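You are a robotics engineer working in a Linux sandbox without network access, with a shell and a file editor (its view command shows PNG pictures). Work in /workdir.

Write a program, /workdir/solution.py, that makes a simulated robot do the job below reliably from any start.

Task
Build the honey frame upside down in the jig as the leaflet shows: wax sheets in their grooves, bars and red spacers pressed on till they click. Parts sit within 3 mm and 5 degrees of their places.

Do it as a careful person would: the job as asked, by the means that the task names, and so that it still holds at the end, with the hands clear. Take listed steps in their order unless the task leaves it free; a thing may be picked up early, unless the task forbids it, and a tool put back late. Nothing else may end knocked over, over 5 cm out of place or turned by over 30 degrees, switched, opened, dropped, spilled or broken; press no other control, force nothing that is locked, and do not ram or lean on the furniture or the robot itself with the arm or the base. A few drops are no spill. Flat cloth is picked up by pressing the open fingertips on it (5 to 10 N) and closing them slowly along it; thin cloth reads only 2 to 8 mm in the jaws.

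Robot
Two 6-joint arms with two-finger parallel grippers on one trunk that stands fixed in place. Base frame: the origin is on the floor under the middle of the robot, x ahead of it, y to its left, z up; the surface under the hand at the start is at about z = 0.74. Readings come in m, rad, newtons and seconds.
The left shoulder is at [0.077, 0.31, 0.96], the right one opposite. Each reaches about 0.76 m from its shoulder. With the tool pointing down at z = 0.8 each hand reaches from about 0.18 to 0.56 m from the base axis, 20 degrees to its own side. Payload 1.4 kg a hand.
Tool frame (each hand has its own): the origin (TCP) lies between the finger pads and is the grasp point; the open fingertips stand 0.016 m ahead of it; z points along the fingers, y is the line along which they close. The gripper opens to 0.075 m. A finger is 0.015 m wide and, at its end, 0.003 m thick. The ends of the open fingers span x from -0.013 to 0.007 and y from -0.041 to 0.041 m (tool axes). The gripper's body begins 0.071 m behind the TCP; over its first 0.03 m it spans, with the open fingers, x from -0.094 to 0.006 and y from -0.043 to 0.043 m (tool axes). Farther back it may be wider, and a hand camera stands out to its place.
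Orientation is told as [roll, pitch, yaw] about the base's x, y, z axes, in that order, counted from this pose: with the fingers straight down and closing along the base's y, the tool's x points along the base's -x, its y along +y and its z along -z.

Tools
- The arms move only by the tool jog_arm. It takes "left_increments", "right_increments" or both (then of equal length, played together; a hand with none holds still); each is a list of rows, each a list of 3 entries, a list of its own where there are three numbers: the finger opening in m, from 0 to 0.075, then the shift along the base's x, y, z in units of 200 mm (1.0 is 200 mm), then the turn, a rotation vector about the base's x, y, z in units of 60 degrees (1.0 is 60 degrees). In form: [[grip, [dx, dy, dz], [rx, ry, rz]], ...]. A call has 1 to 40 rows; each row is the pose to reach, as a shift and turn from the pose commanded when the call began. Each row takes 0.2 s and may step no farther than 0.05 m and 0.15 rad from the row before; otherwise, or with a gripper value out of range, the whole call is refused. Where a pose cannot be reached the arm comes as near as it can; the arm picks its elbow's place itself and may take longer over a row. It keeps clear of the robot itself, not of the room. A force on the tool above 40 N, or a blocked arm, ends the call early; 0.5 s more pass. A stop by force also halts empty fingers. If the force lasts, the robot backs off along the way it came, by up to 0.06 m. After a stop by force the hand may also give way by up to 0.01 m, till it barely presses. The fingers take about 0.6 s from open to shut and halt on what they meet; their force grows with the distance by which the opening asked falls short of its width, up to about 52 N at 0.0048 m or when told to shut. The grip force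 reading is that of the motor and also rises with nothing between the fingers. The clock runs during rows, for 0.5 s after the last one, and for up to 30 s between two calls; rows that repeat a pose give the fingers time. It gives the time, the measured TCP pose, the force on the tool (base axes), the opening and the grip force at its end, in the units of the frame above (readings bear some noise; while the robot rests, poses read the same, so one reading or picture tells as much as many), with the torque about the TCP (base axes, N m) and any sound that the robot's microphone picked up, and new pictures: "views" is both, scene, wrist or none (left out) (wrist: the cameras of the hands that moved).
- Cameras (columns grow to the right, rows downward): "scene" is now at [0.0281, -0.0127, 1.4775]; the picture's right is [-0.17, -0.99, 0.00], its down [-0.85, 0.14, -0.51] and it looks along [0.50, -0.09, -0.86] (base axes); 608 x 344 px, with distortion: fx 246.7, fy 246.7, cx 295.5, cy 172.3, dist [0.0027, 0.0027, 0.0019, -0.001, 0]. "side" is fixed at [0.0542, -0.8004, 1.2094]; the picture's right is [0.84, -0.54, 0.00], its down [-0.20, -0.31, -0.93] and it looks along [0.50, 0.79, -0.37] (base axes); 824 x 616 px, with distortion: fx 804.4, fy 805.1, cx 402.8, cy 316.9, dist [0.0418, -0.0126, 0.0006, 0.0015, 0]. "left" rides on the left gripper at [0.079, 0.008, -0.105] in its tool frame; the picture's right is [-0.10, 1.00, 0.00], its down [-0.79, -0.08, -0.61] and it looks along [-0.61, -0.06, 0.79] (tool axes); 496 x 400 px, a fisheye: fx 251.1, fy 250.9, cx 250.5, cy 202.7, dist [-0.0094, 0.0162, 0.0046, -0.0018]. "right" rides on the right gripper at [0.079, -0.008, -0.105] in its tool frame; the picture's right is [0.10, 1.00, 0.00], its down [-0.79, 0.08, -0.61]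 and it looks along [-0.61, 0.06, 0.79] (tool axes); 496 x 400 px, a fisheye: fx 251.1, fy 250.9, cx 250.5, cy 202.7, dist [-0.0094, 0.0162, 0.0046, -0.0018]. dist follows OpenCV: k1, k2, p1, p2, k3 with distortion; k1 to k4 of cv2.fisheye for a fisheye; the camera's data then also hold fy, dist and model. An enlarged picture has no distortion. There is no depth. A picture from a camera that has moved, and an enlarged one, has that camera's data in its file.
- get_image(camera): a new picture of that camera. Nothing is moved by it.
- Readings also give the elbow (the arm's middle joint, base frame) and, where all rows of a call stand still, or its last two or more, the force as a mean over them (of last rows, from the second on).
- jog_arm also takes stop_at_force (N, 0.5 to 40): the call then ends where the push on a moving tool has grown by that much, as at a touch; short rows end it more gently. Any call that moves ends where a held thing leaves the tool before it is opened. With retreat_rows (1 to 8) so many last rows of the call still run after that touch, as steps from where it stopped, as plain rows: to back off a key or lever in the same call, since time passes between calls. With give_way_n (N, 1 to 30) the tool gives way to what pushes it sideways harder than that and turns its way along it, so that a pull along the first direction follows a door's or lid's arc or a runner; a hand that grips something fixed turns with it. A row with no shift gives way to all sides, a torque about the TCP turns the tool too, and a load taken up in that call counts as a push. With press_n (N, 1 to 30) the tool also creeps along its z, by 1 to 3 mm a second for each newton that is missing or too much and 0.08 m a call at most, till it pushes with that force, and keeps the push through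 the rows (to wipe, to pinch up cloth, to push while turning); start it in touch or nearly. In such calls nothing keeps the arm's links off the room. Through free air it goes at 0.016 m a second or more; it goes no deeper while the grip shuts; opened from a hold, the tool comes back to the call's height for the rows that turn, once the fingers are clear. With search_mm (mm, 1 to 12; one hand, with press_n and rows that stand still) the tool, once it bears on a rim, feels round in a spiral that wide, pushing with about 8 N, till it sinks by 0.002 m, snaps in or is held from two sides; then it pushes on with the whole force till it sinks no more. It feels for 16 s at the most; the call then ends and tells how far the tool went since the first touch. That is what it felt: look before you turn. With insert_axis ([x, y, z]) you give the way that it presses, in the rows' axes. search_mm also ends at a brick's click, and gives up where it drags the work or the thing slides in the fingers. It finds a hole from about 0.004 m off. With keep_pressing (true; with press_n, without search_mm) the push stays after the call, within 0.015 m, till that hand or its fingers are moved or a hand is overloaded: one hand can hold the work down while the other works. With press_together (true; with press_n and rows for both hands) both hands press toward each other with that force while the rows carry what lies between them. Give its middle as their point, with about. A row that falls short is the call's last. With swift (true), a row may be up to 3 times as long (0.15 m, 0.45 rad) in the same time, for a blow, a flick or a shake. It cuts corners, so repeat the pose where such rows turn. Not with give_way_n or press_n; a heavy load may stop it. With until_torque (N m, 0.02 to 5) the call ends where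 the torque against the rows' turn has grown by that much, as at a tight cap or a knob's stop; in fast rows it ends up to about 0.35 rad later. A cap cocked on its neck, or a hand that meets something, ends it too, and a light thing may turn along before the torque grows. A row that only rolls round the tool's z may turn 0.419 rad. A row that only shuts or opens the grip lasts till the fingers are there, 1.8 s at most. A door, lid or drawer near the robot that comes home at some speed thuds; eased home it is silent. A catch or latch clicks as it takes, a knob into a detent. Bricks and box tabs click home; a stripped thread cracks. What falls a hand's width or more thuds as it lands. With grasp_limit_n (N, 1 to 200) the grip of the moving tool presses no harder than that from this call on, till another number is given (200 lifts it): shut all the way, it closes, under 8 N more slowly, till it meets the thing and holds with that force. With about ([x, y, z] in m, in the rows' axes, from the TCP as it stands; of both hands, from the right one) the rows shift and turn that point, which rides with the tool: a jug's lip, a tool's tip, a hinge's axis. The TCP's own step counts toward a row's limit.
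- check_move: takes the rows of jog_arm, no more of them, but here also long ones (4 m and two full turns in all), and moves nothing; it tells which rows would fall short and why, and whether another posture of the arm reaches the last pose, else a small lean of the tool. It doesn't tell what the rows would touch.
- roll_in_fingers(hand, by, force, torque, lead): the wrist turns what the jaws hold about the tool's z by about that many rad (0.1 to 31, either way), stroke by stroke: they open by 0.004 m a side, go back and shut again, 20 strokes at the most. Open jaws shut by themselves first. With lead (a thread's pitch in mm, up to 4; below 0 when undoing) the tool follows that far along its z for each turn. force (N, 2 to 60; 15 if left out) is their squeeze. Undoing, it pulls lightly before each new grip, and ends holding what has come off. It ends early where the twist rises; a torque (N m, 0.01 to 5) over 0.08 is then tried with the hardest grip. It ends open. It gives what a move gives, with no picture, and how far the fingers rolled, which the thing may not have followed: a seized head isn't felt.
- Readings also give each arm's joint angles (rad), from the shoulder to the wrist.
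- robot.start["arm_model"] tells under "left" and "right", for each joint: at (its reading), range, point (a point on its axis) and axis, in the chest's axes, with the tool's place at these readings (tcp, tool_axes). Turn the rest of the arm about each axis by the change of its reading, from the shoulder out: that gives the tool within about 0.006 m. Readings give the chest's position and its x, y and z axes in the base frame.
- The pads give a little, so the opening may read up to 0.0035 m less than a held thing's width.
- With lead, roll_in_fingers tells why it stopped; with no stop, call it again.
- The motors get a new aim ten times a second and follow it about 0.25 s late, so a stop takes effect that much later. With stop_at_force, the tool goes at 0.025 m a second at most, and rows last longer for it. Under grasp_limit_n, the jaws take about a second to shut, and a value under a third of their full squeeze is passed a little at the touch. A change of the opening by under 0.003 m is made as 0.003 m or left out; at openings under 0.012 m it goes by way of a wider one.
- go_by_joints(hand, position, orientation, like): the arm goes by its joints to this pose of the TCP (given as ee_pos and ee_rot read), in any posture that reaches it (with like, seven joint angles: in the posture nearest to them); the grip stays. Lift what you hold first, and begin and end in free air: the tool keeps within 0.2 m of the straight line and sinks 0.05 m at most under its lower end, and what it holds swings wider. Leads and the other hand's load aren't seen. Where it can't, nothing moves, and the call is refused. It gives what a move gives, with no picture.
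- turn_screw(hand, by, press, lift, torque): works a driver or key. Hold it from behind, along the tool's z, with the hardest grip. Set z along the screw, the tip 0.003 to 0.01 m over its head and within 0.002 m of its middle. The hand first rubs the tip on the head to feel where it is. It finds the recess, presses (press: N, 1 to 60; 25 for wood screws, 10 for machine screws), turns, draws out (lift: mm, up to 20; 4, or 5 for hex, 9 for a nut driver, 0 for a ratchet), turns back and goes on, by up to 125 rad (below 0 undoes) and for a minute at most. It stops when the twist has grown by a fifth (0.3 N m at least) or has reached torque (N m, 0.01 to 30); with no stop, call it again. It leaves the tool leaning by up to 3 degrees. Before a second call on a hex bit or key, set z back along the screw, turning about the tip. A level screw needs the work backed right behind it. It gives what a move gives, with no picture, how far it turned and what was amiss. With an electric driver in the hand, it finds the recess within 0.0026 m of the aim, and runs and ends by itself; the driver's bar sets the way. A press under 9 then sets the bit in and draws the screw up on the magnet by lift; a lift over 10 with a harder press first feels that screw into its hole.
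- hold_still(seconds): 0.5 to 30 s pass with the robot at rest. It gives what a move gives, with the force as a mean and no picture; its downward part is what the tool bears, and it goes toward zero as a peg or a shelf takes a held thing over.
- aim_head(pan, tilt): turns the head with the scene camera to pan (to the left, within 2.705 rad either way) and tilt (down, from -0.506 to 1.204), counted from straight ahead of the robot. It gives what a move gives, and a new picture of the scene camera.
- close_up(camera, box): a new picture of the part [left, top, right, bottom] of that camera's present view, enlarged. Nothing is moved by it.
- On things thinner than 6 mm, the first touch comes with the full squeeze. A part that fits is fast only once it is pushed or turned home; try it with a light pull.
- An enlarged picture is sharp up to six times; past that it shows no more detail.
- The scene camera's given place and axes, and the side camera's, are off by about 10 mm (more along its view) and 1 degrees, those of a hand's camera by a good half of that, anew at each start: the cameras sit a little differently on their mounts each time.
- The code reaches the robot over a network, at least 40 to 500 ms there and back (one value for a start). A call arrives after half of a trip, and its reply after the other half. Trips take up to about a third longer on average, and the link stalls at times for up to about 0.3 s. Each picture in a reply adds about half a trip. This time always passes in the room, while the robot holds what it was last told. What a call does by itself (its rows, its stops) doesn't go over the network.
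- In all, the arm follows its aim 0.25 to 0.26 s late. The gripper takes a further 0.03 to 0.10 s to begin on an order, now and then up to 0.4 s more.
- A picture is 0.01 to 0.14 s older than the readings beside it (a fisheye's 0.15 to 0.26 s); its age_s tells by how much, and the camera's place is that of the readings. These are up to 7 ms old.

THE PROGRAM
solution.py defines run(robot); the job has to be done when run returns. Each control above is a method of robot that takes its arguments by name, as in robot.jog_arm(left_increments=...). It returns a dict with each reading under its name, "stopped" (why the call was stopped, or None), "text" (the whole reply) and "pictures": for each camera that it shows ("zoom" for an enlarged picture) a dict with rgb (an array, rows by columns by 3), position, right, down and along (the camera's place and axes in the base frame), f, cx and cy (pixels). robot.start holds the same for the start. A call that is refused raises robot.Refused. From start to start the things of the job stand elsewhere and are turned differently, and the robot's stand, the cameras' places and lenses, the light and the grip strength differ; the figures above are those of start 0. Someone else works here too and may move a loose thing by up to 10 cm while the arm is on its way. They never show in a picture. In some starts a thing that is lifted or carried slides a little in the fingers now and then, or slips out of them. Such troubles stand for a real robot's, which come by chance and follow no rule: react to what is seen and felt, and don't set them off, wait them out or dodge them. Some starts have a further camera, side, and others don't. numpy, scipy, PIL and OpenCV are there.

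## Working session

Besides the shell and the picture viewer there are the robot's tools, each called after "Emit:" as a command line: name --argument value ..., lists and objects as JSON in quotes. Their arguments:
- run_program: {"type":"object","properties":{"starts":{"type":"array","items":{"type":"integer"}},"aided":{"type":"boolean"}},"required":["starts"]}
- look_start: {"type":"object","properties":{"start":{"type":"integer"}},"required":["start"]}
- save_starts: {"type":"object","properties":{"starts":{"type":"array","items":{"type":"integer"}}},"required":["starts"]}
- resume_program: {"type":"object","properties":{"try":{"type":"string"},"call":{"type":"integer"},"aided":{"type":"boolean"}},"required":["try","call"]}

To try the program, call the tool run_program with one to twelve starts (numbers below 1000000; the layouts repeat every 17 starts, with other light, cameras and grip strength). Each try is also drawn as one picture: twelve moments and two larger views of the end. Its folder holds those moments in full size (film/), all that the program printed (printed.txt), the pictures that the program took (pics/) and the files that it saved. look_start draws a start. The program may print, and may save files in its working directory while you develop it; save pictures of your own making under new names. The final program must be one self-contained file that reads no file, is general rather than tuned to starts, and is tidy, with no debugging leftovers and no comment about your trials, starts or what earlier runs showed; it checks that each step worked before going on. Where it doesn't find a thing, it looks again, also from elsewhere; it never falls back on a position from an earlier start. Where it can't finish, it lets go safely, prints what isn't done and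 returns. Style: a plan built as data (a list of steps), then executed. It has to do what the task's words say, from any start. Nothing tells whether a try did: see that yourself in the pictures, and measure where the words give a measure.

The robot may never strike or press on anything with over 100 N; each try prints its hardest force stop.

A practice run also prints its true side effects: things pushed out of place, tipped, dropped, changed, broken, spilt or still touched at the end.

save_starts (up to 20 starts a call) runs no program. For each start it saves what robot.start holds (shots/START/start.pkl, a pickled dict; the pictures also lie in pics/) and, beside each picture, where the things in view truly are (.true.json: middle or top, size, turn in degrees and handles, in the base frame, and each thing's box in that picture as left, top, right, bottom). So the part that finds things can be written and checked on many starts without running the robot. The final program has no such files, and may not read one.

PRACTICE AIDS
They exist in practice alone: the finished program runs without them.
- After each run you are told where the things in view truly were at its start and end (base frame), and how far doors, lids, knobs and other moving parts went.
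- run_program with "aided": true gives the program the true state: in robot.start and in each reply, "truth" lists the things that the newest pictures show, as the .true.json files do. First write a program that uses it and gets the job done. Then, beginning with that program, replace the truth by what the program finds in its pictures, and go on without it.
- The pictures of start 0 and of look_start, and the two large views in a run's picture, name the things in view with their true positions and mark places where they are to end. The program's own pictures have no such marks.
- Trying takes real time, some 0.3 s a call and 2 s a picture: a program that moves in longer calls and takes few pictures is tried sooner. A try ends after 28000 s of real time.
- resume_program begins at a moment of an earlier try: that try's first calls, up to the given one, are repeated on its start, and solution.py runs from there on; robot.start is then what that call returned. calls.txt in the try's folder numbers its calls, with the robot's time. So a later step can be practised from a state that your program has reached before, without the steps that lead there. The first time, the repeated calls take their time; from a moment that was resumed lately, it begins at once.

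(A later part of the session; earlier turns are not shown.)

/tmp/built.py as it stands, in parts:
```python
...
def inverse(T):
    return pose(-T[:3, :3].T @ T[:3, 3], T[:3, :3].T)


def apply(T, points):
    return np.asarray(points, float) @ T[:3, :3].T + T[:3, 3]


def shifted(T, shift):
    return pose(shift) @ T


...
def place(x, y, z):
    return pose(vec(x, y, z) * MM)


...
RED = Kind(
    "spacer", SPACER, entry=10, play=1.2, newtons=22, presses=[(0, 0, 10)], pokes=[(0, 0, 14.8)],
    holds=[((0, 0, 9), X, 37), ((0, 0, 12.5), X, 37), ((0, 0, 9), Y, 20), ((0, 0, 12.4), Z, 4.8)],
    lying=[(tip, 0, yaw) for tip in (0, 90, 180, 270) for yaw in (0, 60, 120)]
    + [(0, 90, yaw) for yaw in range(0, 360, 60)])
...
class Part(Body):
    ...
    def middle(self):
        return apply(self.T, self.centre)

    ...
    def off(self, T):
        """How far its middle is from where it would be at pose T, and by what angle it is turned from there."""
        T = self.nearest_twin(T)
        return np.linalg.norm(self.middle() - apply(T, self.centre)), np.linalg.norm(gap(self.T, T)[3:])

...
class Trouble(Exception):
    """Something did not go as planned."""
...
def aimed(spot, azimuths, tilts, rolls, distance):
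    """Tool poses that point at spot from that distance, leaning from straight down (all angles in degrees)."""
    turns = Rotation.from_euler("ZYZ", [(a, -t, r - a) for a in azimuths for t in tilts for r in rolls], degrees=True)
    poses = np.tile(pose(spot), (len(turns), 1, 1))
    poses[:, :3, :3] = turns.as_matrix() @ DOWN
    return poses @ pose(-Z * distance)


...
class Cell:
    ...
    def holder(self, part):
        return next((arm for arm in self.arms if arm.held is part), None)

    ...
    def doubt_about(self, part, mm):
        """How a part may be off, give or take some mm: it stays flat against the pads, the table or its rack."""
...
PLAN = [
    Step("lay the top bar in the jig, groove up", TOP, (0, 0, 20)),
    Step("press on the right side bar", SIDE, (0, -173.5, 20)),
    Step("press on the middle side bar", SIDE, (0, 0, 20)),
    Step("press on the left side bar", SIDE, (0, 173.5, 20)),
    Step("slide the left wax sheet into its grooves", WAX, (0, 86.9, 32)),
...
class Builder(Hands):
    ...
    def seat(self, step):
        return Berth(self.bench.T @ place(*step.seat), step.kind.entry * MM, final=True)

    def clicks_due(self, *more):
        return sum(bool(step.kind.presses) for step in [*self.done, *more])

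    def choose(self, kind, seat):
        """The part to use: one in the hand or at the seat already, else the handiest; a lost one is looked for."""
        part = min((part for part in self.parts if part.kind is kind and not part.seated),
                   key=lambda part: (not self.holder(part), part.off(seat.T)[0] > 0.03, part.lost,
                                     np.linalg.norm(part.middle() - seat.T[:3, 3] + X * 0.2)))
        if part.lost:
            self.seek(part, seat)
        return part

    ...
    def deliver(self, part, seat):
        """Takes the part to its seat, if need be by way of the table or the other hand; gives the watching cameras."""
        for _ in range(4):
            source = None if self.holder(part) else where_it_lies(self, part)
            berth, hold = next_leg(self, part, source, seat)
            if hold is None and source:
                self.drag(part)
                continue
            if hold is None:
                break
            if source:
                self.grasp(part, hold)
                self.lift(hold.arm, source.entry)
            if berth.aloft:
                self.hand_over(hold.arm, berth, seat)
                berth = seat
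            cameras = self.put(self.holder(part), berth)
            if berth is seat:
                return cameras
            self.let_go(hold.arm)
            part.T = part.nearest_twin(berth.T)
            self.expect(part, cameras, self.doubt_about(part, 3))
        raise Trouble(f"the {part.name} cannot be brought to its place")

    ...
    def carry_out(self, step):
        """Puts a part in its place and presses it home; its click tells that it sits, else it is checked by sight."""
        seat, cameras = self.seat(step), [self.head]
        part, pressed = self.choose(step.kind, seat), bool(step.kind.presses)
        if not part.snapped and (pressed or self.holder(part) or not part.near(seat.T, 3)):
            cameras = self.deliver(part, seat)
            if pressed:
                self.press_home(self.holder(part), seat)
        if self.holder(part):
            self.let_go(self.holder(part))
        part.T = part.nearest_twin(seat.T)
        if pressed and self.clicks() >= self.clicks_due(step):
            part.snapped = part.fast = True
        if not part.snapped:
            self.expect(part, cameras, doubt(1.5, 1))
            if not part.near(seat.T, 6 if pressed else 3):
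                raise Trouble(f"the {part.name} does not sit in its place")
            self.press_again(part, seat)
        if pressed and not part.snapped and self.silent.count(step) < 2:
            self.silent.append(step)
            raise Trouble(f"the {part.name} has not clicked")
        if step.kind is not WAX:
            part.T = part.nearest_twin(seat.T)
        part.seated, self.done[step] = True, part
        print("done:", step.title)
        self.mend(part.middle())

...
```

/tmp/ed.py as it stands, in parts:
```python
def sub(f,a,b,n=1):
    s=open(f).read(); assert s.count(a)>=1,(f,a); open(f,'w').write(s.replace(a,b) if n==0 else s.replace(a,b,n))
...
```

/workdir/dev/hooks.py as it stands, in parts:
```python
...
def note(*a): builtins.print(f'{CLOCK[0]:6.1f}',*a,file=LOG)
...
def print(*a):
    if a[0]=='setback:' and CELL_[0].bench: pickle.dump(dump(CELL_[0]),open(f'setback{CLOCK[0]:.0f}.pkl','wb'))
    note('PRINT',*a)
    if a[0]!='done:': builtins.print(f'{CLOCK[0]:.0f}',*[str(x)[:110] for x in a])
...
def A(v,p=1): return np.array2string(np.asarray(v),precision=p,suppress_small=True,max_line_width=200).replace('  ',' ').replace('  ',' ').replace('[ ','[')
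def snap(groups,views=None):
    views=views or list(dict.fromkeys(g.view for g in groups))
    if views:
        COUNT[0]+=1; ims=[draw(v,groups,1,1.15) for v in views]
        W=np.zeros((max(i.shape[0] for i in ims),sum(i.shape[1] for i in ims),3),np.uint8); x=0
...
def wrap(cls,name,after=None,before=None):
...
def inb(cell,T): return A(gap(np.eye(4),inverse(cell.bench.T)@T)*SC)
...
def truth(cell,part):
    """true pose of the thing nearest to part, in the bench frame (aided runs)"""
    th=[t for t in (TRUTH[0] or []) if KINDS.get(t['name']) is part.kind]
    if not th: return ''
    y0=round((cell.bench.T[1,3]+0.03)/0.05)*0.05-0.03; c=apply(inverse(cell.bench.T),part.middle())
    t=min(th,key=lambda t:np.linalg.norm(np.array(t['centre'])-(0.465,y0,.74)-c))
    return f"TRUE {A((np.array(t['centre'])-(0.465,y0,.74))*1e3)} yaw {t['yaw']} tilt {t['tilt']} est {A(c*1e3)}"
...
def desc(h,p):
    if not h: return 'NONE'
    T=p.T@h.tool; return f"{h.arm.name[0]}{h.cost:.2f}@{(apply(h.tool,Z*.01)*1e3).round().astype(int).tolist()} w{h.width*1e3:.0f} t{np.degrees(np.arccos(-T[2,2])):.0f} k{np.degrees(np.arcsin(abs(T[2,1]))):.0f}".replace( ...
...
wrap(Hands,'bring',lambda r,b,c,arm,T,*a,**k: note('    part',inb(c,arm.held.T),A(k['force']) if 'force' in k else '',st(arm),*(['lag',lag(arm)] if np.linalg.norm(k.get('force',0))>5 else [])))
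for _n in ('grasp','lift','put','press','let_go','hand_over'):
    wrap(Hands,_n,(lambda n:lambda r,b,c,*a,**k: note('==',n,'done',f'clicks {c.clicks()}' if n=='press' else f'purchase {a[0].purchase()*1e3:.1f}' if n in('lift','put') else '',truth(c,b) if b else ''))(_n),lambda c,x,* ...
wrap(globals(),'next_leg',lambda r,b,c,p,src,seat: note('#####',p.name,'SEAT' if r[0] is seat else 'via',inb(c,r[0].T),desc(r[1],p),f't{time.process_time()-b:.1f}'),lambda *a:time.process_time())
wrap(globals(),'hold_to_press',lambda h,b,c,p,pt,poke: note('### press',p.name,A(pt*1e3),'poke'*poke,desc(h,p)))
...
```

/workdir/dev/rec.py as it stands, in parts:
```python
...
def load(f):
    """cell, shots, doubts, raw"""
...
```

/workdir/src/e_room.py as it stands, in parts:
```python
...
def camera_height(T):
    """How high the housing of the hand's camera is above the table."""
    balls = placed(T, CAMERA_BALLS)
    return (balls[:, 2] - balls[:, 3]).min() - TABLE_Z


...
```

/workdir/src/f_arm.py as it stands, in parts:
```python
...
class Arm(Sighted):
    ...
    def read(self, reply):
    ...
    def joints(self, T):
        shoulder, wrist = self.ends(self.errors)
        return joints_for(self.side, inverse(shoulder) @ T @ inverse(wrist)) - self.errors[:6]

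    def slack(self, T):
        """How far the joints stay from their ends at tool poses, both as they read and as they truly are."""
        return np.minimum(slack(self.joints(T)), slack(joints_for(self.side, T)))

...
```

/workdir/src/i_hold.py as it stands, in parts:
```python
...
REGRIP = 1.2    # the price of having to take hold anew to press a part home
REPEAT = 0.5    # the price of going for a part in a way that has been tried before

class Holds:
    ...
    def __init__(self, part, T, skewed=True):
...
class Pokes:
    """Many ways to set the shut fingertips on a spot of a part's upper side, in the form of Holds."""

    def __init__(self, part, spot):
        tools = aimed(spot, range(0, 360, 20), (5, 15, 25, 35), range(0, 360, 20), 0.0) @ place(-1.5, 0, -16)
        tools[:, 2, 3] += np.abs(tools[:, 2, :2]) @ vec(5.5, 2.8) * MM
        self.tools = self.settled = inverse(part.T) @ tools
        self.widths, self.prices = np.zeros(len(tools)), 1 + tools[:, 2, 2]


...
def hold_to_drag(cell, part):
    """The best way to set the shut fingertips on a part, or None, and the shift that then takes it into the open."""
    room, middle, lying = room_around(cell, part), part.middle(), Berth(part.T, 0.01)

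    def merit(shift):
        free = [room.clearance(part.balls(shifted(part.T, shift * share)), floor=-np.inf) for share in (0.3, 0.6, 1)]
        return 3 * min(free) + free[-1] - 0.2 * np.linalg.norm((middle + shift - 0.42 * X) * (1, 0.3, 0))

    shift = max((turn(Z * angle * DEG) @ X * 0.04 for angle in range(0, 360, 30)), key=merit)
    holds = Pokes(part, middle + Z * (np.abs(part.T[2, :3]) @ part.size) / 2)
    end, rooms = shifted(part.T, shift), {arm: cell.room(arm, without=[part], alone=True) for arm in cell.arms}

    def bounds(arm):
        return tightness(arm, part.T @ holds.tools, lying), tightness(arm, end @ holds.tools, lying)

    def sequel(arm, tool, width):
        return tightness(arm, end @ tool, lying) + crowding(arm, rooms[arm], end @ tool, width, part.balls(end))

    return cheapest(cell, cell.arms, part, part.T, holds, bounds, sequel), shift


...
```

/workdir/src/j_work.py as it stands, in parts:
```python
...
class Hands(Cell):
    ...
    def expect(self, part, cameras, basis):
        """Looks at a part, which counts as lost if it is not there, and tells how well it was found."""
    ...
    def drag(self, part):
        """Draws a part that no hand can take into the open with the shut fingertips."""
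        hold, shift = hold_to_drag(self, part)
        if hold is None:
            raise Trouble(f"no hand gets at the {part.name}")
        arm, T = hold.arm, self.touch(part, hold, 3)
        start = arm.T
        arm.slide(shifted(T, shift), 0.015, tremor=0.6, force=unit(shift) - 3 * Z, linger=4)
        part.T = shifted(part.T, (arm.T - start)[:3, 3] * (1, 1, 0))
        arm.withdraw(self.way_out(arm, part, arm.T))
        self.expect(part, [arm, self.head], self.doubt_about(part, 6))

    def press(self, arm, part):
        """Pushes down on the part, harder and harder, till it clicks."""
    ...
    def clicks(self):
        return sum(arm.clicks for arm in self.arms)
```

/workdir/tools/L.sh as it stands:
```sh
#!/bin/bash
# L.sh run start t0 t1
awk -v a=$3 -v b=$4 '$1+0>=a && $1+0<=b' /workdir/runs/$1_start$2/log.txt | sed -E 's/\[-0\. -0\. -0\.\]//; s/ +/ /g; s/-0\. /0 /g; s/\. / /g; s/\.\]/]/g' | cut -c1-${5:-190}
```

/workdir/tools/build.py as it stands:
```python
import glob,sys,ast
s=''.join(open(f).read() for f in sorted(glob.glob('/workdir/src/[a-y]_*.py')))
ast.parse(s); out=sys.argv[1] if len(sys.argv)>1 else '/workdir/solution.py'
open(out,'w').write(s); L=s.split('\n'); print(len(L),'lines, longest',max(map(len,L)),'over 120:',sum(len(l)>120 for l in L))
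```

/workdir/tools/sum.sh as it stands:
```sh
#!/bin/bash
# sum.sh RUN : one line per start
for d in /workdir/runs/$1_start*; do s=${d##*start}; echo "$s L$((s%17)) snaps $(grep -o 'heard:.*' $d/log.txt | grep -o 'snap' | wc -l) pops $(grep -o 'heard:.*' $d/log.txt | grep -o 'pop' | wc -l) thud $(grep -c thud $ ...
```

```bash
cd /workdir && cat src/d_kin.py; cat dev/rec.py; sed -n 95,209p src/b_shapes.py
```

```text
# ---------------------------------------------------------------- the arms' geometry

DOWN = np.diag([-1.0, 1.0, -1.0])
UPPER_ARM, FOREARM, WRIST_LINK, WRIST_TO_TCP = 0.264, vec(0.245, 0, 0.06), 0.074, vec(0.044, 0, 0.166)
LIMITS = np.array([(-2.5, 2.5), (-1.53, 2.05), (-1.53, 1.48), (-3.1, -0.04), (-1.53, 1.53), (-2.05, 2.05)])
STIFFNESS = vec(80, 80, 80, 11, 11, 11)    # N m / rad
LEAD = 0.115                               # the farthest that the tool may aim ahead of where it is
STRAIGHT = -np.arctan2(FOREARM[0], FOREARM[2])


def chain(side, q):
    """The tool's pose at joint angles q, with a point on each joint's axis and that axis."""
    hub = vec(0.06, 0.3 * side, 0.96)
    R1 = turn(Z * q[0])
    R2, R3, R4 = (R1 @ turn(Y * angle) for angle in np.cumsum(q[1:4]))
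    R5 = R4 @ turn(X * q[4])
    R = R5 @ turn(Z * q[5]) @ DOWN
    shoulder = hub + R1[:, 0] * 0.02
    elbow = shoulder + R2[:, 2] * UPPER_ARM
    knuckle = elbow + R3 @ FOREARM
    wrist = knuckle - R4[:, 2] * WRIST_LINK
    return (pose(wrist + R @ WRIST_TO_TCP, R), np.array([hub, shoulder, elbow, knuckle, wrist, wrist]),
            np.array([Z, R1[:, 1], R1[:, 1], R1[:, 1], R4[:, 0], R5[:, 2]]))


def link_poses(side, q):
    """The poses of the upper arm, the forearm and the wrist."""
    _, shoulder, elbow, _, wrist, _ = chain(side, q)[1]
    return [pose(p, turn(Z * q[0]) @ turn(Y * angle)) for p, angle in zip((shoulder, elbow, wrist), np.cumsum(q[1:4]))]


def jacobian(side, q, point=None):
    T, points, axes = chain(side, q)
    return np.c_[np.cross(axes, (T[:3, 3] if point is None else point) - points), axes].T


def softness(side, q, point):
    """How far (m) the tool has to aim beyond a point for each newton with which it is to push down there."""
    J = jacobian(side, q, point)[:3]
    return np.linalg.norm(jacobian(side, q)[:3] @ (J[2] / STIFFNESS))


def joints_for(side, T):
    """Joint angles for tool poses; out of reach the arm is straight."""
    R = T[..., :3, :3]
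    x, y, z = np.moveaxis(T[..., :3, 3] - R @ WRIST_TO_TCP - vec(0.06, 0.3 * side, 0.96), -1, 0)
    swing = np.arctan2(y, x)
    R, c, s = R @ DOWN, np.cos(swing)[..., None], np.sin(swing)[..., None]
    radial, lateral = c * R[..., 0, :] + s * R[..., 1, :], c * R[..., 1, :] - s * R[..., 0, :]
    pitch = np.arctan2(radial[..., 2], R[..., 2, 2])
    out = np.hypot(x, y) - 0.02 + WRIST_LINK * np.sin(pitch)
    up = z + WRIST_LINK * np.cos(pitch)
    fore = np.linalg.norm(FOREARM)
    cosine = (out ** 2 + up ** 2 - UPPER_ARM ** 2 - fore ** 2) / (2 * UPPER_ARM * fore)
    bend = np.arccos(np.clip(cosine, -1, 1))
    lift = np.arctan2(out, up) - np.arctan2(fore * np.sin(bend), UPPER_ARM + fore * np.cos(bend))
    elbow = STRAIGHT + bend
    return np.stack([swing, lift, elbow, pitch - lift - elbow, np.arcsin(np.clip(-lateral[..., 2], -1, 1)),
                     np.arctan2(lateral[..., 0], lateral[..., 1])], -1)


def slack(q):
    """How far (rad) the tightest joint stays from its end; 0.05 m of reach to spare counts like 0.2 rad."""
    bend = q[..., 2] - STRAIGHT
    return np.min([np.minimum(q - LIMITS[:, 0], LIMITS[:, 1] - q).min(-1), 2.012 - 2 * np.cos(bend / 2), bend - 0.1], 0)
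exec(open('/workdir/dev/lib.py').read())
KN={k.name:k for k in (TOP,SIDE,WAX,BOTTOM,RED)}
class _Fake: start=pickle.load(open('/workdir/shots/0/start.pkl','rb'))
class _Bare:
    def bare(s,p): return True
def vload(vd):
    v=View.__new__(View); v.__dict__.update(vd)
    if 'rgb' in vd: v.rgb=cv2.imdecode(v.rgb,1); v.smooth=cv2.GaussianBlur(v.rgb.astype(np.float32),(0,0),0.8)
    return v
def load(f):
    """cell, shots, doubts, raw"""
    d=pickle.load(open(f,'rb')); c=Builder(_Fake); c.bench=Body('bench',BENCH,d['bench'],False); c.table=_Bare()
    c.backdrop=[Body("backdrop",[box((0,100),(0,30),(-50,290),"unknown")],T) for T in d['backdrop']]+[Body('wall',WALL,c.bench.T)]
    for n,T,seated in d['parts']: p=Part(KN[n],T); p.seated=seated; c.parts.append(p)
    cams={x.name:x for x in [c.head]+c.arms}
    for n,cd in d['cams'].items():
        cams[n].__dict__.update(cd); cams[n].whole=vload(cd['whole']); cams[n].held=None if cd['held'] is None else c.parts[cd['held']]
    for a in c.arms: a.arrange()
    for a in c.arms: a.first_grip=a.grip if a.first_grip is None else a.first_grip
    return c,[(cams[n],vload(vd)) for n,vd in d.get('shots',())],{c.parts[i]:b for i,b in d.get('doubts',())},d
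                 (-1.1, 1.1), "wax")]
BOTTOM_BAR = [box((-4.85, 4.85), (-178, 178), (0, 9.8), "wood")]
SPACER = ([box((-18.5, 18.5), (-10, 10), (10, 14.8), "red")]
          + [along_y([(s * 13, 0), (s * 18.5, 0), (s * 18.5, 10), (s * 11.3, 10), (s * 11.3, 2.7)], (-10, 10), "red")
             for s in BOTH])


def place(x, y, z):
    return pose(vec(x, y, z) * MM)


@dataclass(eq=False)
class Kind:
    """What parts of one kind have in common. Lengths are in mm, in the part's own frame."""
    name: str
    pieces: list
    holds: list                    # where the pads may lie, the axis along which they close, and the width there
    entry: float                   # how far above its seat it begins to go in
    play: float                    # how well it has to be lined up for that
    newtons: float = 0             # the push that it takes to click home
    presses: tuple = ()            # where it is held to push it home
    pokes: tuple = ()              # where the shut fingertips may push it home
    lying: tuple = ((0, 0, 0),)    # the turns about x, y and z (degrees) in which it may lie, the usual one first

    def attitudes(self):
        return Rotation.from_euler("xyz", self.lying, degrees=True).as_matrix()


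def both_ways(*values):
    return [sign * value for value in values for sign in BOTH]


TOP = Kind(
    "top bar", TOP_BAR, entry=10, play=1.8,
    holds=[((0, y, 8), axis, width) for y in both_ways(25, 40, 50, 140, 150) for axis, width in ((X, 22), (Z, 16))],
    lying=[(0, roll, 0) for roll in (0, 90, 180, 270)])
SIDE = Kind(
    "side bar", SIDE_BAR, entry=16, play=1.2, newtons=18, presses=[(0, 0, 0)],
    holds=[((0, 0, z), axis, width) for z in (60, 80, 100, 115, 126) for axis, width in ((X, 22), (Y, 9))],
    lying=[(90, roll, yaw) for roll in (0, 90) for yaw in (0, 180)])
WAX = Kind(
    "wax sheet", SHEET, entry=128, play=1.8,
    holds=[((0, y, z), X, 2.2) for y in range(-60, 61, 15) for z in (88, 100)],
    lying=[(0, 90, 0), (0, 270, 0)])
BOTTOM = Kind(
    "bottom bar", BOTTOM_BAR, entry=10, play=1.3, newtons=23, presses=[(0, y, 0) for y in (0, -173, 173)],
    holds=[((0, y, z), X, 9.7) for y in both_ways(20, 40, 60, 85, 110, 135, 154) for z in (4, 7.5)])
RED = Kind(
    "spacer", SPACER, entry=10, play=1.2, newtons=22, presses=[(0, 0, 10)], pokes=[(0, 0, 14.8)],
    holds=[((0, 0, 9), X, 37), ((0, 0, 12.5), X, 37), ((0, 0, 9), Y, 20), ((0, 0, 12.4), Z, 4.8)],
    lying=[(tip, 0, yaw) for tip in (0, 90, 180, 270) for yaw in (0, 60, 120)]
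    + [(0, 90, yaw) for yaw in range(0, 360, 60)])
TWINS = [np.eye(4), pose(R=turn(Z * np.pi))]    # every part looks the same after half a turn


class Part(Body):
    def __init__(self, kind, T):
        super().__init__(kind.name, kind.pieces, T)
        self.kind = kind
        self.centre, self.size = sum(self.bounds) / 2, self.bounds[1] - self.bounds[0]
        self.radius = np.linalg.norm(self.size) / 2
        self.lost = self.seated = False
        self.snapped = self.fast = False    # whether it has clicked, and whether it stayed home when the push was over
        self.source = None    # where it was last taken up
        self.tried = []       # each arm that has gone for it, with the tool's pose
        self.mirages = []     # poses in which it seemed to lie but was not found from near by
        low, high = self.bounds
        self.long = high[1] > 0.15
        self.spots = self.centre + np.outer((-1, 1, 0) if self.long else (0,), Y) * (high[1] - 0.03)
        steps = [np.linspace(a, b, int((b - a) / 0.012) + 2) for a, b in zip(low, high)]
        self.rim = np.array([p for k in range(3) for p in itertools.product(
            *[steps[i] if i == k else (low[i], high[i]) for i in range(3)])])
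        self.feet = np.array(list(itertools.product((low[0], high[0]), (low[1], high[1]), (low[2],))))

    def loose(self, mm):
        """The doubt about its pose where it lies flat or stands in its rack, give or take some mm."""
        if self.kind is RED:
            return doubt((mm, mm, 0), (0, 0, min(3 * mm, 20)))
        along = self.T[:2, np.argmax(self.size * (np.abs(self.T[2, :3]) < 0.7))]
        heading = pose(R=turn(Z * np.arctan2(-along[0], along[1])))
        if self.kind is BOTTOM:
            return turned(heading, doubt((mm, 2 * mm, 3), (1, 0.5, 0.3 * mm)))
        return turned(heading, doubt((mm, 2 * mm, 0.3), (0.1, 0.3, min(0.06 * mm / self.radius, mm))))

    def balls(self, T):
        return np.c_[apply(T, self.rim), np.zeros(len(self.rim))]

    def middle(self):
        return apply(self.T, self.centre)

    def height(self):
        """How far its lowest point is above the table."""
        return apply(self.T, self.rim)[:, 2].min() - TABLE_Z

    def level(self):
        return np.abs(self.T[2, :3]).max() > np.cos(3 * DEG)

    def tumbled(self):
        return self.T[2, 2] < 0.7

    def nearest_twin(self, T):
        """Of the poses that look like T, the one turned most like the part is now."""
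        return max((T @ twin for twin in TWINS), key=lambda U: np.trace(U[:3, :3].T @ self.T[:3, :3]))

    def off(self, T):
        """How far its middle is from where it would be at pose T, and by what angle it is turned from there."""
        T = self.nearest_twin(T)
        return np.linalg.norm(self.middle() - apply(T, self.centre)), np.linalg.norm(gap(self.T, T)[3:])

    def near(self, T, mm):
        distance, angle = self.off(T)
        return distance < mm * MM and angle < (2 + 0.7 * mm) * DEG


RACKED = ([(SIDE, place(75, y, 6)) for y in (285, 335, 385)] + [(WAX, place(x, -355, 6)) for x in (-15, 45)])
```

```bash
cd /workdir && cat > /tmp/t1.py <<'EOF'
exec(open('/workdir/dev/rec.py').read())
c,shots,doubts,d=load('/workdir/runs/037_start105/v060.pkl')
for p,l in zip(c.parts,d['lost']): p.lost=l
p=max((p for p in c.parts if p.kind is RED),key=lambda p:p.middle()[0]); print(p.middle(),apply(inverse(c.bench.T),p.middle()))
for q in c.parts:
    if q is not p: q.seated=True
def D(h):
    if not h: return 'NONE'
    T=p.T@h.tool; return f'{h.arm.name} {h.cost:.2f} tilt {np.degrees(np.arccos(-T[2,2])):.0f} az {np.degrees(np.arctan2(T[1,2],T[0,2])):.0f} xz {T[2,0]:.2f} cam {camera_height(T)*1e3:.0f} slack {h.arm.slack(T):.2f} q {h.arm.joints(T).round(2)}'
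t=time.time(); h,s=hold_to_drag(c,p); print(D(h),s,time.time()-t)
def init(self, part, spot):
    tools = aimed(spot, range(0, 360, 20), (5, 15, 25, 35,45,55,65), range(0, 360, 20), 0.0) @ place(-1.5, 0, -16)
    tools[:, 2, 3] += np.abs(tools[:, 2, :2]) @ vec(5.5, 2.8) * MM
    self.tools = self.settled = inverse(part.T) @ tools
    self.widths, self.prices = np.zeros(len(tools)), 1 + tools[:, 2, 2]
Pokes.__init__=init
for dx in (0,0.01,0.02,0.03,0.04):
    p.T=shifted(p.T,X*0.01*(dx>0))
    t=time.time(); h,s=hold_to_drag(c,p); print(dx,D(h),s.round(3),time.time()-t)
EOF
python3 /tmp/t1.py
```

```text
[0.72 0.25 0.75] [0.24 0.27 0.01]
left 0.20 tilt 35 az -0 xz 0.10 cam 107 slack 0.14 q [-0.01  1.18 -0.54 -1.26 -0.04  1.79] [-0.04  0.    0.  ] 0.01652693748474121
0 left 0.20 tilt 35 az -0 xz 0.10 cam 107 slack 0.14 q [-0.01  1.18 -0.54 -1.26 -0.04  1.79] [-0.04  0.    0.  ] 0.021313190460205078
0.01 left 0.26 tilt 35 az -0 xz 0.10 cam 107 slack 0.10 q [-0.01  1.23 -0.64 -1.2  -0.04  1.79] [-0.04  0.    0.  ] 0.021030187606811523
0.02 left 0.29 tilt 45 az -0 xz 0.12 cam 93 slack 0.19 q [-0.01  1.19 -0.42 -1.56 -0.03  1.79] [-0.04  0.    0.  ] 0.020507097244262695
0.03 left 0.30 tilt 45 az -0 xz 0.12 cam 93 slack 0.15 q [-0.01  1.23 -0.51 -1.51 -0.03  1.79] [-0.04  0.    0.  ] 0.020525693893432617
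0.04 left 0.35 tilt 45 az -0 xz 0.12 cam 93 slack 0.11 q [-0.01  1.28 -0.62 -1.45 -0.03  1.79] [-0.04  0.    0.  ] 0.021035194396972656
```

```bash
cd /workdir && tools/sum.sh 037 | cut -c1-170; echo; tools/L.sh 037 133 255 420 170 | grep -vE 'travel|off |aim_here' | cut -c1-170
```

```text
102 L0 snaps 6 pops 0 thud 0 done 9 setb 0 via 1 repress 1 noroute 2 leant 0 purch 7 10 10 10 23 37 3 6 6 6  1278.9 END cpu 131
105 L3 snaps 5 pops 0 thud 0 done 8 setb 0 via 0 repress 2 noroute 2 leant 0 purch 7 10 10 10 27 37 4 7  1005.2 END cpu 171
108 L6 snaps 6 pops 0 thud 0 done 9 setb 2 via 2 repress 0 noroute 5 leant 0 purch 4 9 10 11 27 36 4 6 6 5 4  1368.6 END cpu 196
109 L7 snaps 6 pops 0 thud 0 done 9 setb 1 via 2 repress 0 noroute 6 leant 0 purch 5 9 9 4 24 36 4 6 6 6 7  1531.9 END cpu 128
110 L8 snaps 6 pops 0 thud 0 done 9 setb 0 via 1 repress 0 noroute 1 leant 0 purch 7 11 10 10 24 37 4 6 7 5  1067.1 END cpu 110
113 L11 snaps 6 pops 0 thud 0 done 9 setb 0 via 1 repress 0 noroute 0 leant 0 purch 7 10 10 10 37 32 3 6 7 5  1197.7 END cpu 96
116 L14 snaps 6 pops 0 thud 0 done 9 setb 0 via 2 repress 1 noroute 0 leant 0 purch 5 10 10 10 36 36 4 7 6 5 6  1240.8 END cpu 158
118 L16 snaps 6 pops 0 thud 0 done 9 setb 0 via 1 repress 1 noroute 2 leant 0 purch 7 10 10 10 25 36 4 6 6 6  1226.1 END cpu 92
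122 L3 snaps 6 pops 0 thud 0 done 9 setb 2 via 3 repress 0 noroute 2 leant 0 purch 7 10 10 11 28 13 3 6 5 5 5  1254.7 END cpu 229
125 L6 snaps 6 pops 0 thud 0 done 9 setb 0 via 1 repress 0 noroute 4 leant 0 purch 5 10 10 3 24 37 4 5 6 6  1191.0 END cpu 107
126 L7 snaps 6 pops 0 thud 0 done 9 setb 1 via 2 repress 0 noroute 3 leant 0 purch 7 10 10 4 24 38 3 7 5 5 5 7  1171.3 END cpu 108
133 L14 snaps 8 pops 2 thud 0 done 9 setb 2 via 2 repress 2 noroute 3 leant 0 purch 7 10 11 10 10 20 36 4 7 5 5 6  1586.1 END cpu 207

 261.6 steady r [1.5 2 1.7 0.1 -0.2 0.1] miss3.1 w8.6 F[0.7 0.8 -0.7] sag [0 -5 -1 -4 -3 0] 13s
 261.6 v018 l:0.83/165 d0.6 r:0.83/46 d0.4 s:0.71/103 d0.5 | side bar 0.47 0.56/62 [1.8 -175.9 42.7 -4.9 -0.3 0 ] mv0.8 f15 t1.1
 267.0 steady r [0.3 0.2 0.9 0.1 -0.2 -0.2] miss0.8 w8.6 F[0.9 -0.1 -2.1] sag [-1 -6 -1 -1 0 1] 5s
 267.0 v019 l:0.84/166 d0.4 r:0.85/46 d0.2 s:0.69/103 d0.7 | side bar 0.43 0.57/62 [0.6 -177 42.3 -4.9 -0.2 -0.2] mv0.3 f20 t1.4
 271.6 part [-2.5 -178.3 31.9 -5.1 0.4 0.1] [0 0 -1.1] w8.6 F[-0.7 -0.9 2.7]
 274.1 part [-2.2 -173.6 29.6 -4.8 0.7 0 ] [0 0.5 -1.2] w8.6 F[0.5 0.1 0.2]
 277.3 part [-3.8 -174 24.4 0.1 1 0.2] [0 0.3 -0.6] w8.6 F[1.1 0.7 -3.3]
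 279.5 part [-0.6 -173.1 21.5 0.2 -0.3 0 ] w8.6 F[-2.7 0.4 0 ]
 281.5 part [-1 -173 21.6 0.1 -0.2 0.2] w8.6 F[-2.3 -0.8 1.8]
 281.5 == put done purchase 10.6 
 293.2 slide r [-0.4 -0.9 -2.4 0 0.7 -0.1] miss2.2 w8.6 F[-1.5 0.9 6.6] push 7
 296.3 >> stopped in row 10 (right hand): the arm was blocked; the commanded pose is now the measured one
 300.0 == press done clicks 0 
 300.0 v020 r:0.90/71 d1.7 s:0.79/177 d0.7 | side bar 0.71 0.83/32 [2.6 -172.8 20.9 0 -0.8 -0.3] mv1.2 f4 t0.2
 302.0 jaws r 23 w22.4 F[-2.1 -0.2 2.1] 0.1
 305.5 slide r [-1.9 -0.5 1.3 -0.1 -0.2 -0.2] miss1.9 w22.4 F[-0.7 -0.8 0.1]
 305.5 == let_go done 
 305.5 v021 s:0.80/232 d1.3 | side bar 0.40 0.55/10 [-1.3 -174.1 19.7 0.7 -0.1 -0.1] mv1.5 f9 t0.4
 305.5 ### press side bar [0 0 0] r0.29@[0,0,80] w9 t1 k1
 308.4 slide r [-0.9 0.1 1.8 0 -0.2 0.2] miss1.0 w31.4 F[-2.4 0.6 0.6]
 318.4 v022 r:0.74/241 d1.6 s:0.80/287 d0.9 | side bar 0.59 0.68/177 [0.1 -172.9 22.3 3.5 -3.6 -0.1] mv3.2 f4 t0.3
 322.7 steady r [-0.2 -0.3 -2 0 0.3 0 ] miss0.7 w31.4 F[5.6 0 1.4] sag [1 -2 -1 1 0 -0] 4s
 326.7 slide r [-1.2 0.6 0.1 0 0.3 0.1] miss1.4 w31.4 F[1.4 -0.1 1.4]
 330.3 steady r [-0.3 0.7 -0.8 0 0.1 -0.1] miss0.8 w31.4 F[0.9 0.7 -0.2] sag [0 -3 -2 1 -1 1] 4s
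 332.6 jaws r 0 w8.3 F[2.1 -0.1 -0.1] 41.0
 332.6 == grasp done 
 332.6 v023 r:0.77/233 d0.9 s:0.78/262 d0.3 | side bar 0.61 0.66/55 [-2.4 -171 21.9 3.7 -2.4 0.4] mv3.2 f4 t0.3
 336.2 >> heard: snap
 336.2 part [-3.2 -172.1 20.2 0.1 0 0.2] w8.3 F[0.2 -1 0.9]
 338.1 slide r [-0.5 -0.4 -0.9 -0.1 -0.2 0 ] miss0.6 w8.3 F[1.1 -0.6 6.4] push 7
 339.7 slide r [-0.6 -0.5 -2.2 0 0.1 0 ] miss1.1 w8.3 F[-3.7 -1.2 9.2] push 13
 341.5 slide r [-0.7 -0.6 -2.5 0 0 0 ] miss1.2 w8.3 F[3.1 -0.1 15.8] push 17
 343.4 slide r [-0.7 -0.8 -3.3 -0.2 0.3 0 ] miss1.9 w8.3 F[-0.5 -0.7 18.8] push 21
 345.4 slide r [-0.9 -0.3 -4.1 -0.2 0.4 0 ] miss2.0 w8.3 F[2.3 -0.1 23.6] push 26
 347.4 slide r [-1.2 0 -4.1 -0.2 0.4 0 ] miss2.2 w8.3 F[-2 -0.7 21.3] push 26
 350.0 == press done clicks 1 
 351.5 jaws r 22 w22.4 F[1.2 -0.2 0.7] 0.0
 356.3 slide r [-0.3 0.5 2.4 0.1 -0.5 0.1] miss0.9 w22.4 F[-1.3 -0.1 -0.6]
 356.3 == let_go done 
 356.3 PRINT setback: the side bar has not clicked
 357.6 jaws l 20 w20.5 F[-0.2 0.1 -0.1] 0.1
 358.8 jaws r 22 w22.4 F[-1.7 -0.5 -0.4] 0.0
 360.8 slide r [-1.8 -0.1 -0.8 -0.1 0.2 0.1] miss1.8 w22.4 F[-3 0.1 -1.1]
 366.8 ##### side bar SEAT [0 -173.5 20 0 0 0 ] r0.15@[0,0,100] w9 t5 k0 t0.6
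 372.2 v024 r:0.73/244 d1.3 s:0.81/283 d0.7 | side bar 0.57 0.68/148 [-2.9 -172.4 21.7 0.3 0.7 -0.5] mv1.7 f4 t0.3
 376.5 steady r [-1 0.2 -0.2 0 0 0 ] miss1.0 w31.4 F[-0.6 0.3 0.3] sag [0 3 -5 3 0 1] 4s
 379.9 slide r [-0.4 -0.6 0.5 0 0.3 -0.1] miss0.7 w31.4 F[1.3 0.5 1.4]
 383.6 steady r [-0.4 0 0.1 0 0.1 0 ] miss0.4 w31.4 F[-4.3 -1 -0.1] sag [0 3 -5 1 0 0] 4s
 385.6 jaws r 0 w8.3 F[-1.3 -0.3 -0.1] 41.7
 385.6 == grasp done 
 388.4 slide r [0.4 -2.5 -2.2 -0.8 0 0.1] miss4.1 w8.3 F[1.5 -0.6 -1.6]
 388.4 v025 r:0.42/242 d0.6 s:0.42/278 d0.4 | side bar 0.62 0.65/69 [0.3 -177.5 50.5 -1.2 -0.3 0.5] mv3.1 f12 t0.8
 388.4 == lift done purchase 11.0 
 392.1 slide r [0.2 -2.9 -1.8 -0.7 -0.1 0.1] miss4.3 w8.3 F[-0.6 0.3 -1.8]
 401.4 v026 l:0.40/74 d1.1 r:0.45/223 d0.4 s:0.36/211 d0.6 | side bar 0.44 0.53/90 [-4.4 -181.3 62.3 -4.7 1.4 -0.3] mv3.6 f40 t3.0
 408.7 >> heard: pop
 408.7 steady r [-0.3 -0.9 -0.7 0.1 0.1 -0.1] miss0.9 w8.3 F[5.2 1.9 1.2] sag [2 2 -5 2 -2 -1] 7s
 408.7 v027 l:0.88/119 d2.1 r:0.75/241 d1.2 s:0.65/208 d0.3 | side bar 0.58 0.67/105 [2.2 -176.1 39.8 -4.4 -1 -0.2] mv3.6 f5 t0.4
 413.3 steady r [-0.5 0.4 1.3 -0.1 0 0 ] miss0.7 w8.3 F[-2.1 0.2 -0.8] sag [1 3 -4 -1 -1 -0] 5s
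 413.3 v028 l:0.88/120 d0.1 r:0.75/242 d0.5 s:0.68/210 d0.1 | side bar 0.55 0.65/110 [0 -178.2 42.9 -5.2 -0.1 -0.1] mv1.1 f15 t1.1
 417.7 part [3.1 -176.2 31.5 -4.9 -0.3 -0.1] [0 0 -1.1] w8.3 F[2.9 1 3.3]
 419.9 part [2 -172 31.7 -4.8 -0.3 0 ] [0 0.5 -1.2] w8.3 F[-2.7 -1.3 -0.2]
```

```bash
cd /workdir && tools/L.sh 037 133 1075 1200 170 | grep -vE 'travel|off ' | cut -c1-170; echo; tools/L.sh 037 108 195 260 190 | grep -vE 'travel|off |aim_here' | cut -c1-190
```

```text
1084.3 slide r [-2.6 -1.2 -2 -0.1 0.6 -0.2] miss2.9 w22.8 F[-6.7 -0.6 -2.8]
1090.9 aim_here r [1 1 0 -1 2 1]
1097.5 v063 l:0.71/25 d3.5 s:0.78/120 d0.3 | spacer 0.77 0.82/64 [-51.9 283.8 0 0 0 53.4] mv1.2 f4 t0.3
1100.4 slide l [0.4 -0.7 -2.8 0 -0.1 -0.1] miss1.2 w59.4 F[3.4 -0.2 0.4]
1100.4 v064 l:0.46/20 d0.7 s:0.64/91 d0.5 | spacer 0.79 0.85/65 [-51.9 284 0 0 0 53.5] mv0.2 f4 t0.3
1103.1 slide l [-1.1 1.2 4.1 0.1 0.3 -0.1] miss2.1 w59.4 F[-7.3 3.1 2.9]
1118.5 aim_here l [1 0 -2 5 -3 -1]
1118.5 steady l [-3.7 1 4.7 0.1 1.1 0.1] miss4.0 w59.4 F[2.5 -0.1 0 ] sag [0 0 0 0 0 0] 15s
1118.5 PRINT setback: the hand does not get to the spacer
1119.7 jaws l 59 w59.4 F[0.2 -0.3 0 ] 0.0
1121.2 jaws l 73 w73.3 F[-2.4 0.9 0.5] 0.1
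1123.8 slide l [-0.2 -0.8 -0.4 0.1 0.4 0 ] miss0.8 w73.3 F[2.4 -0.9 -1.1]
1123.8 == let_go done 
1125.1 jaws r 23 w22.8 F[0 0.1 0 ] 0.1
1127.7 slide l [-3.4 2.4 -2.6 0.2 0.3 -0.2] miss4.2 w73.3 F[2.8 -1.6 -0.6]
1134.9 aim_here l [-2 -1 1 -1 2 1]
1134.9 v065 s:0.82/354 d1.7 | side bar 0.81 0.87/58 [0.1 -173.6 20.2 0 -0.2 -0.1] mv0.3 f3 t0.2
1134.9 v066 s:0.79/451 d0.0 | wax sheet NOT 0.00 0.00/0 [-0.1 87.3 32.2 -0.1 0.6 179.8] mv0.0 f9 t0.7
1134.9 find wax sheet scene v067 False False | t0
1134.9 v068 s:0.80/456 d0.0 | wax sheet NOT 0.00 0.00/0 [0.1 -87.3 32.4 -0.1 0.7 179.7] mv0.0 f9 t0.6
1134.9 find wax sheet scene v069 False False | t0
1134.9 ##### spacer via [-90 0 0 0 0 120] l0.00@[0,0,9] w20 t10 k0 t33.5
1173.2 v070 l:0.86/101 d1.4 s:0.81/96 d0.6 | spacer 0.81 0.87/60 [-51.9 283.9 0 0 0 53.5] mv0.1 f4 t0.2
1177.4 steady l [-2.4 0.3 -2 0.2 0.4 0.1] miss2.5 w41.9 F[1.2 -0.7 0.4] sag [1 -2 -3 -1 -1 -2] 4s
1177.4 v071 l:0.86/107 d1.6 s:0.82/98 d0.6 | spacer 0.78 0.86/74 [-52 283.8 0 0 0 53.3] mv0.1 f4 t0.2
1181.7 steady l [0.6 0.4 0.1 -0.1 0 0.1] miss0.8 w41.9 F[3.2 -1.3 -0.5] sag [0 -2 -2 0 0 -2] 4s
1184.1 slide l [0.6 -0.8 1 -0.1 0 -0.2] miss1.0 w41.9 F[0.6 -0.2 1.9]
1195.0 steady l [0.5 1 -0.1 -0.1 0.1 0 ] miss1.2 w41.9 F[-0.4 -0.6 0.5] sag [-1 2 -1 -4 3 1] 11s
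1197.3 jaws l 0 w19.1 F[-1.5 0.6 0.4] 33.8
1197.3 == grasp done 
1199.8 slide l [3.1 -1.1 -0.2 0 -0.6 -0.1] miss3.5 w19.1 F[5.8 -1.3 -1.6]
1199.8 v072 l:0.85/107 d1.2 s:0.83/101 d0.4 | spacer 0.59 0.73/68 [-49.8 282.7 20.9 0.2 -0.6 53 ] mv1.5 f4 t0.3
1199.8 == lift done purchase 7.3 

 213.2 slide l [2.1 -1.9 4.7 -0.7 -0.5 0.1] miss3.2 w31.3 F[1.6 0.6 -0.9]
 222.3 v015 s:0.78/173 d0.0 | side bar NOT 0.27 0.41/7 [75 285 6 0 0 0] mv0.0 f9 t0.4
 222.3 PRINT setback: the side bar is not seen where it should be
 224.3 jaws l 31 w31.3 F[0.2 -0.9 2.1] 0.0
 225.6 jaws r 20 w20.5 F[0 0.1 0 ] 0.1
 234.1 v016 s:0.80/286 d0.2 s:0.83/301 d0.2 s:0.78/370 d0.2 | top bar 0.71 0.87/397 [0.7 -0.5 20.3 0 -0.6 0 ] mv0.9 f3 t0.4
 234.1 ##### side bar SEAT [0 -173.5 20 0 0 0 ] l1.92@[0,0,126] w9 t85 k0 t15.0
 258.0 v017 s:0.79/132 d0.4 | side bar 0.58 0.75/13 [74.9 335.1 6 0 0 -0.4] mv0.1 f3 t0.1
```

```bash
cd /workdir/src && cat > /tmp/e2.py <<'EOF'
exec(open('/tmp/ed.py').read())
sub('k_plan.py','''    def choose(self, kind, seat):''','''    def has_clicked(self, step, part):
        """A click that the steps done do not account for is that of the part at this step's seat."""
        if step.kind.presses and self.clicks() >= self.clicks_due(step) and part.off(self.seat(step).T)[0] < 0.015:
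            part.snapped = part.fast = True
        return part.snapped

    def choose(self, kind, seat):''')
sub('k_plan.py','''        if not part.snapped and (pressed or self.holder(part)''','''        if not self.has_clicked(step, part) and (pressed or self.holder(part)''')
sub('k_plan.py','''        if pressed and self.clicks() >= self.clicks_due(step):
            part.snapped = part.fast = True
        if not part.snapped:
''','''        if not self.has_clicked(step, part):
''')
sub('k_plan.py','''        if pressed and not part.snapped and self.silent''','''        if pressed and not self.has_clicked(step, part) and self.silent''')
sub('k_plan.py','''            if hold is None and source:
                self.drag(part)
                continue
''','''            awkward = hold is None or part.kind is RED and hold.cost > AWKWARD and not part.tried
            if source and awkward and self.drag(part):
                continue
''')
sub('i_hold.py','''REPEAT = 0.5 ''','''AWKWARD = 2.0   # the price above which a spacer is rather dragged nearer first
REPEAT = 0.5 ''')
sub('j_work.py','''        """Draws a part that no hand can take into the open with the shut fingertips."""
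        hold, shift = hold_to_drag(self, part)
        if hold is None:
            raise Trouble(f"no hand gets at the {part.name}")
''','''        """Draws a part that is hard to take into the open with the shut fingertips; tells whether a hand got at it."""
        hold, shift = hold_to_drag(self, part)
        if hold is None:
            return False
''')
sub('j_work.py','''        self.expect(part, [arm, self.head], self.doubt_about(part, 6))
''','''        self.expect(part, [arm, self.head], self.doubt_about(part, 6))
        return True
''')
sub('i_hold.py','''    def __init__(self, part, spot):
        tools = aimed(spot, range(0, 360, 20), (5, 15, 25, 35), range(0, 360, 20), 0.0) @ place(-1.5, 0, -16)''','''    def __init__(self, part, spot, lean=35):
        tools = aimed(spot, range(0, 360, 20), range(5, lean + 1, 10), range(0, 360, 20), 0.0) @ place(-1.5, 0, -16)''')
sub('i_hold.py','''(np.abs(part.T[2, :3]) @ part.size) / 2)
    end''','''(np.abs(part.T[2, :3]) @ part.size) / 2, lean=55)
    end''')
sub('../dev/hooks.py','''inb(c,r[0].T),desc(r[1],p)''','''r[0] and inb(c,r[0].T),desc(r[1],p)''')
sub('../dev/hooks.py','''for _n in ('grasp','lift','put','press','let_go','hand_over'):''','''wrap(globals(),'hold_to_drag',lambda r,b,c,p: note('### drag',p.name,desc(r[0],p),A(r[1]*1e3),truth(c,p)))
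for _n in ('grasp','lift','put','press','let_go','hand_over','drag'):''')
EOF
python3 /tmp/e2.py && cd /workdir && python3 tools/build.py /tmp/built.py && cat > solution.py <<'EOF'
exec(open('/workdir/dev/lib.py').read()); exec(open('/workdir/dev/hooks.py').read())
SETBACKS=6; AWKWARD=-1; PLAN[:]=[PLAN[i] for i in (0,7,8)]
EOF
```

```text
2243 lines, longest 120 over 120: 0
```

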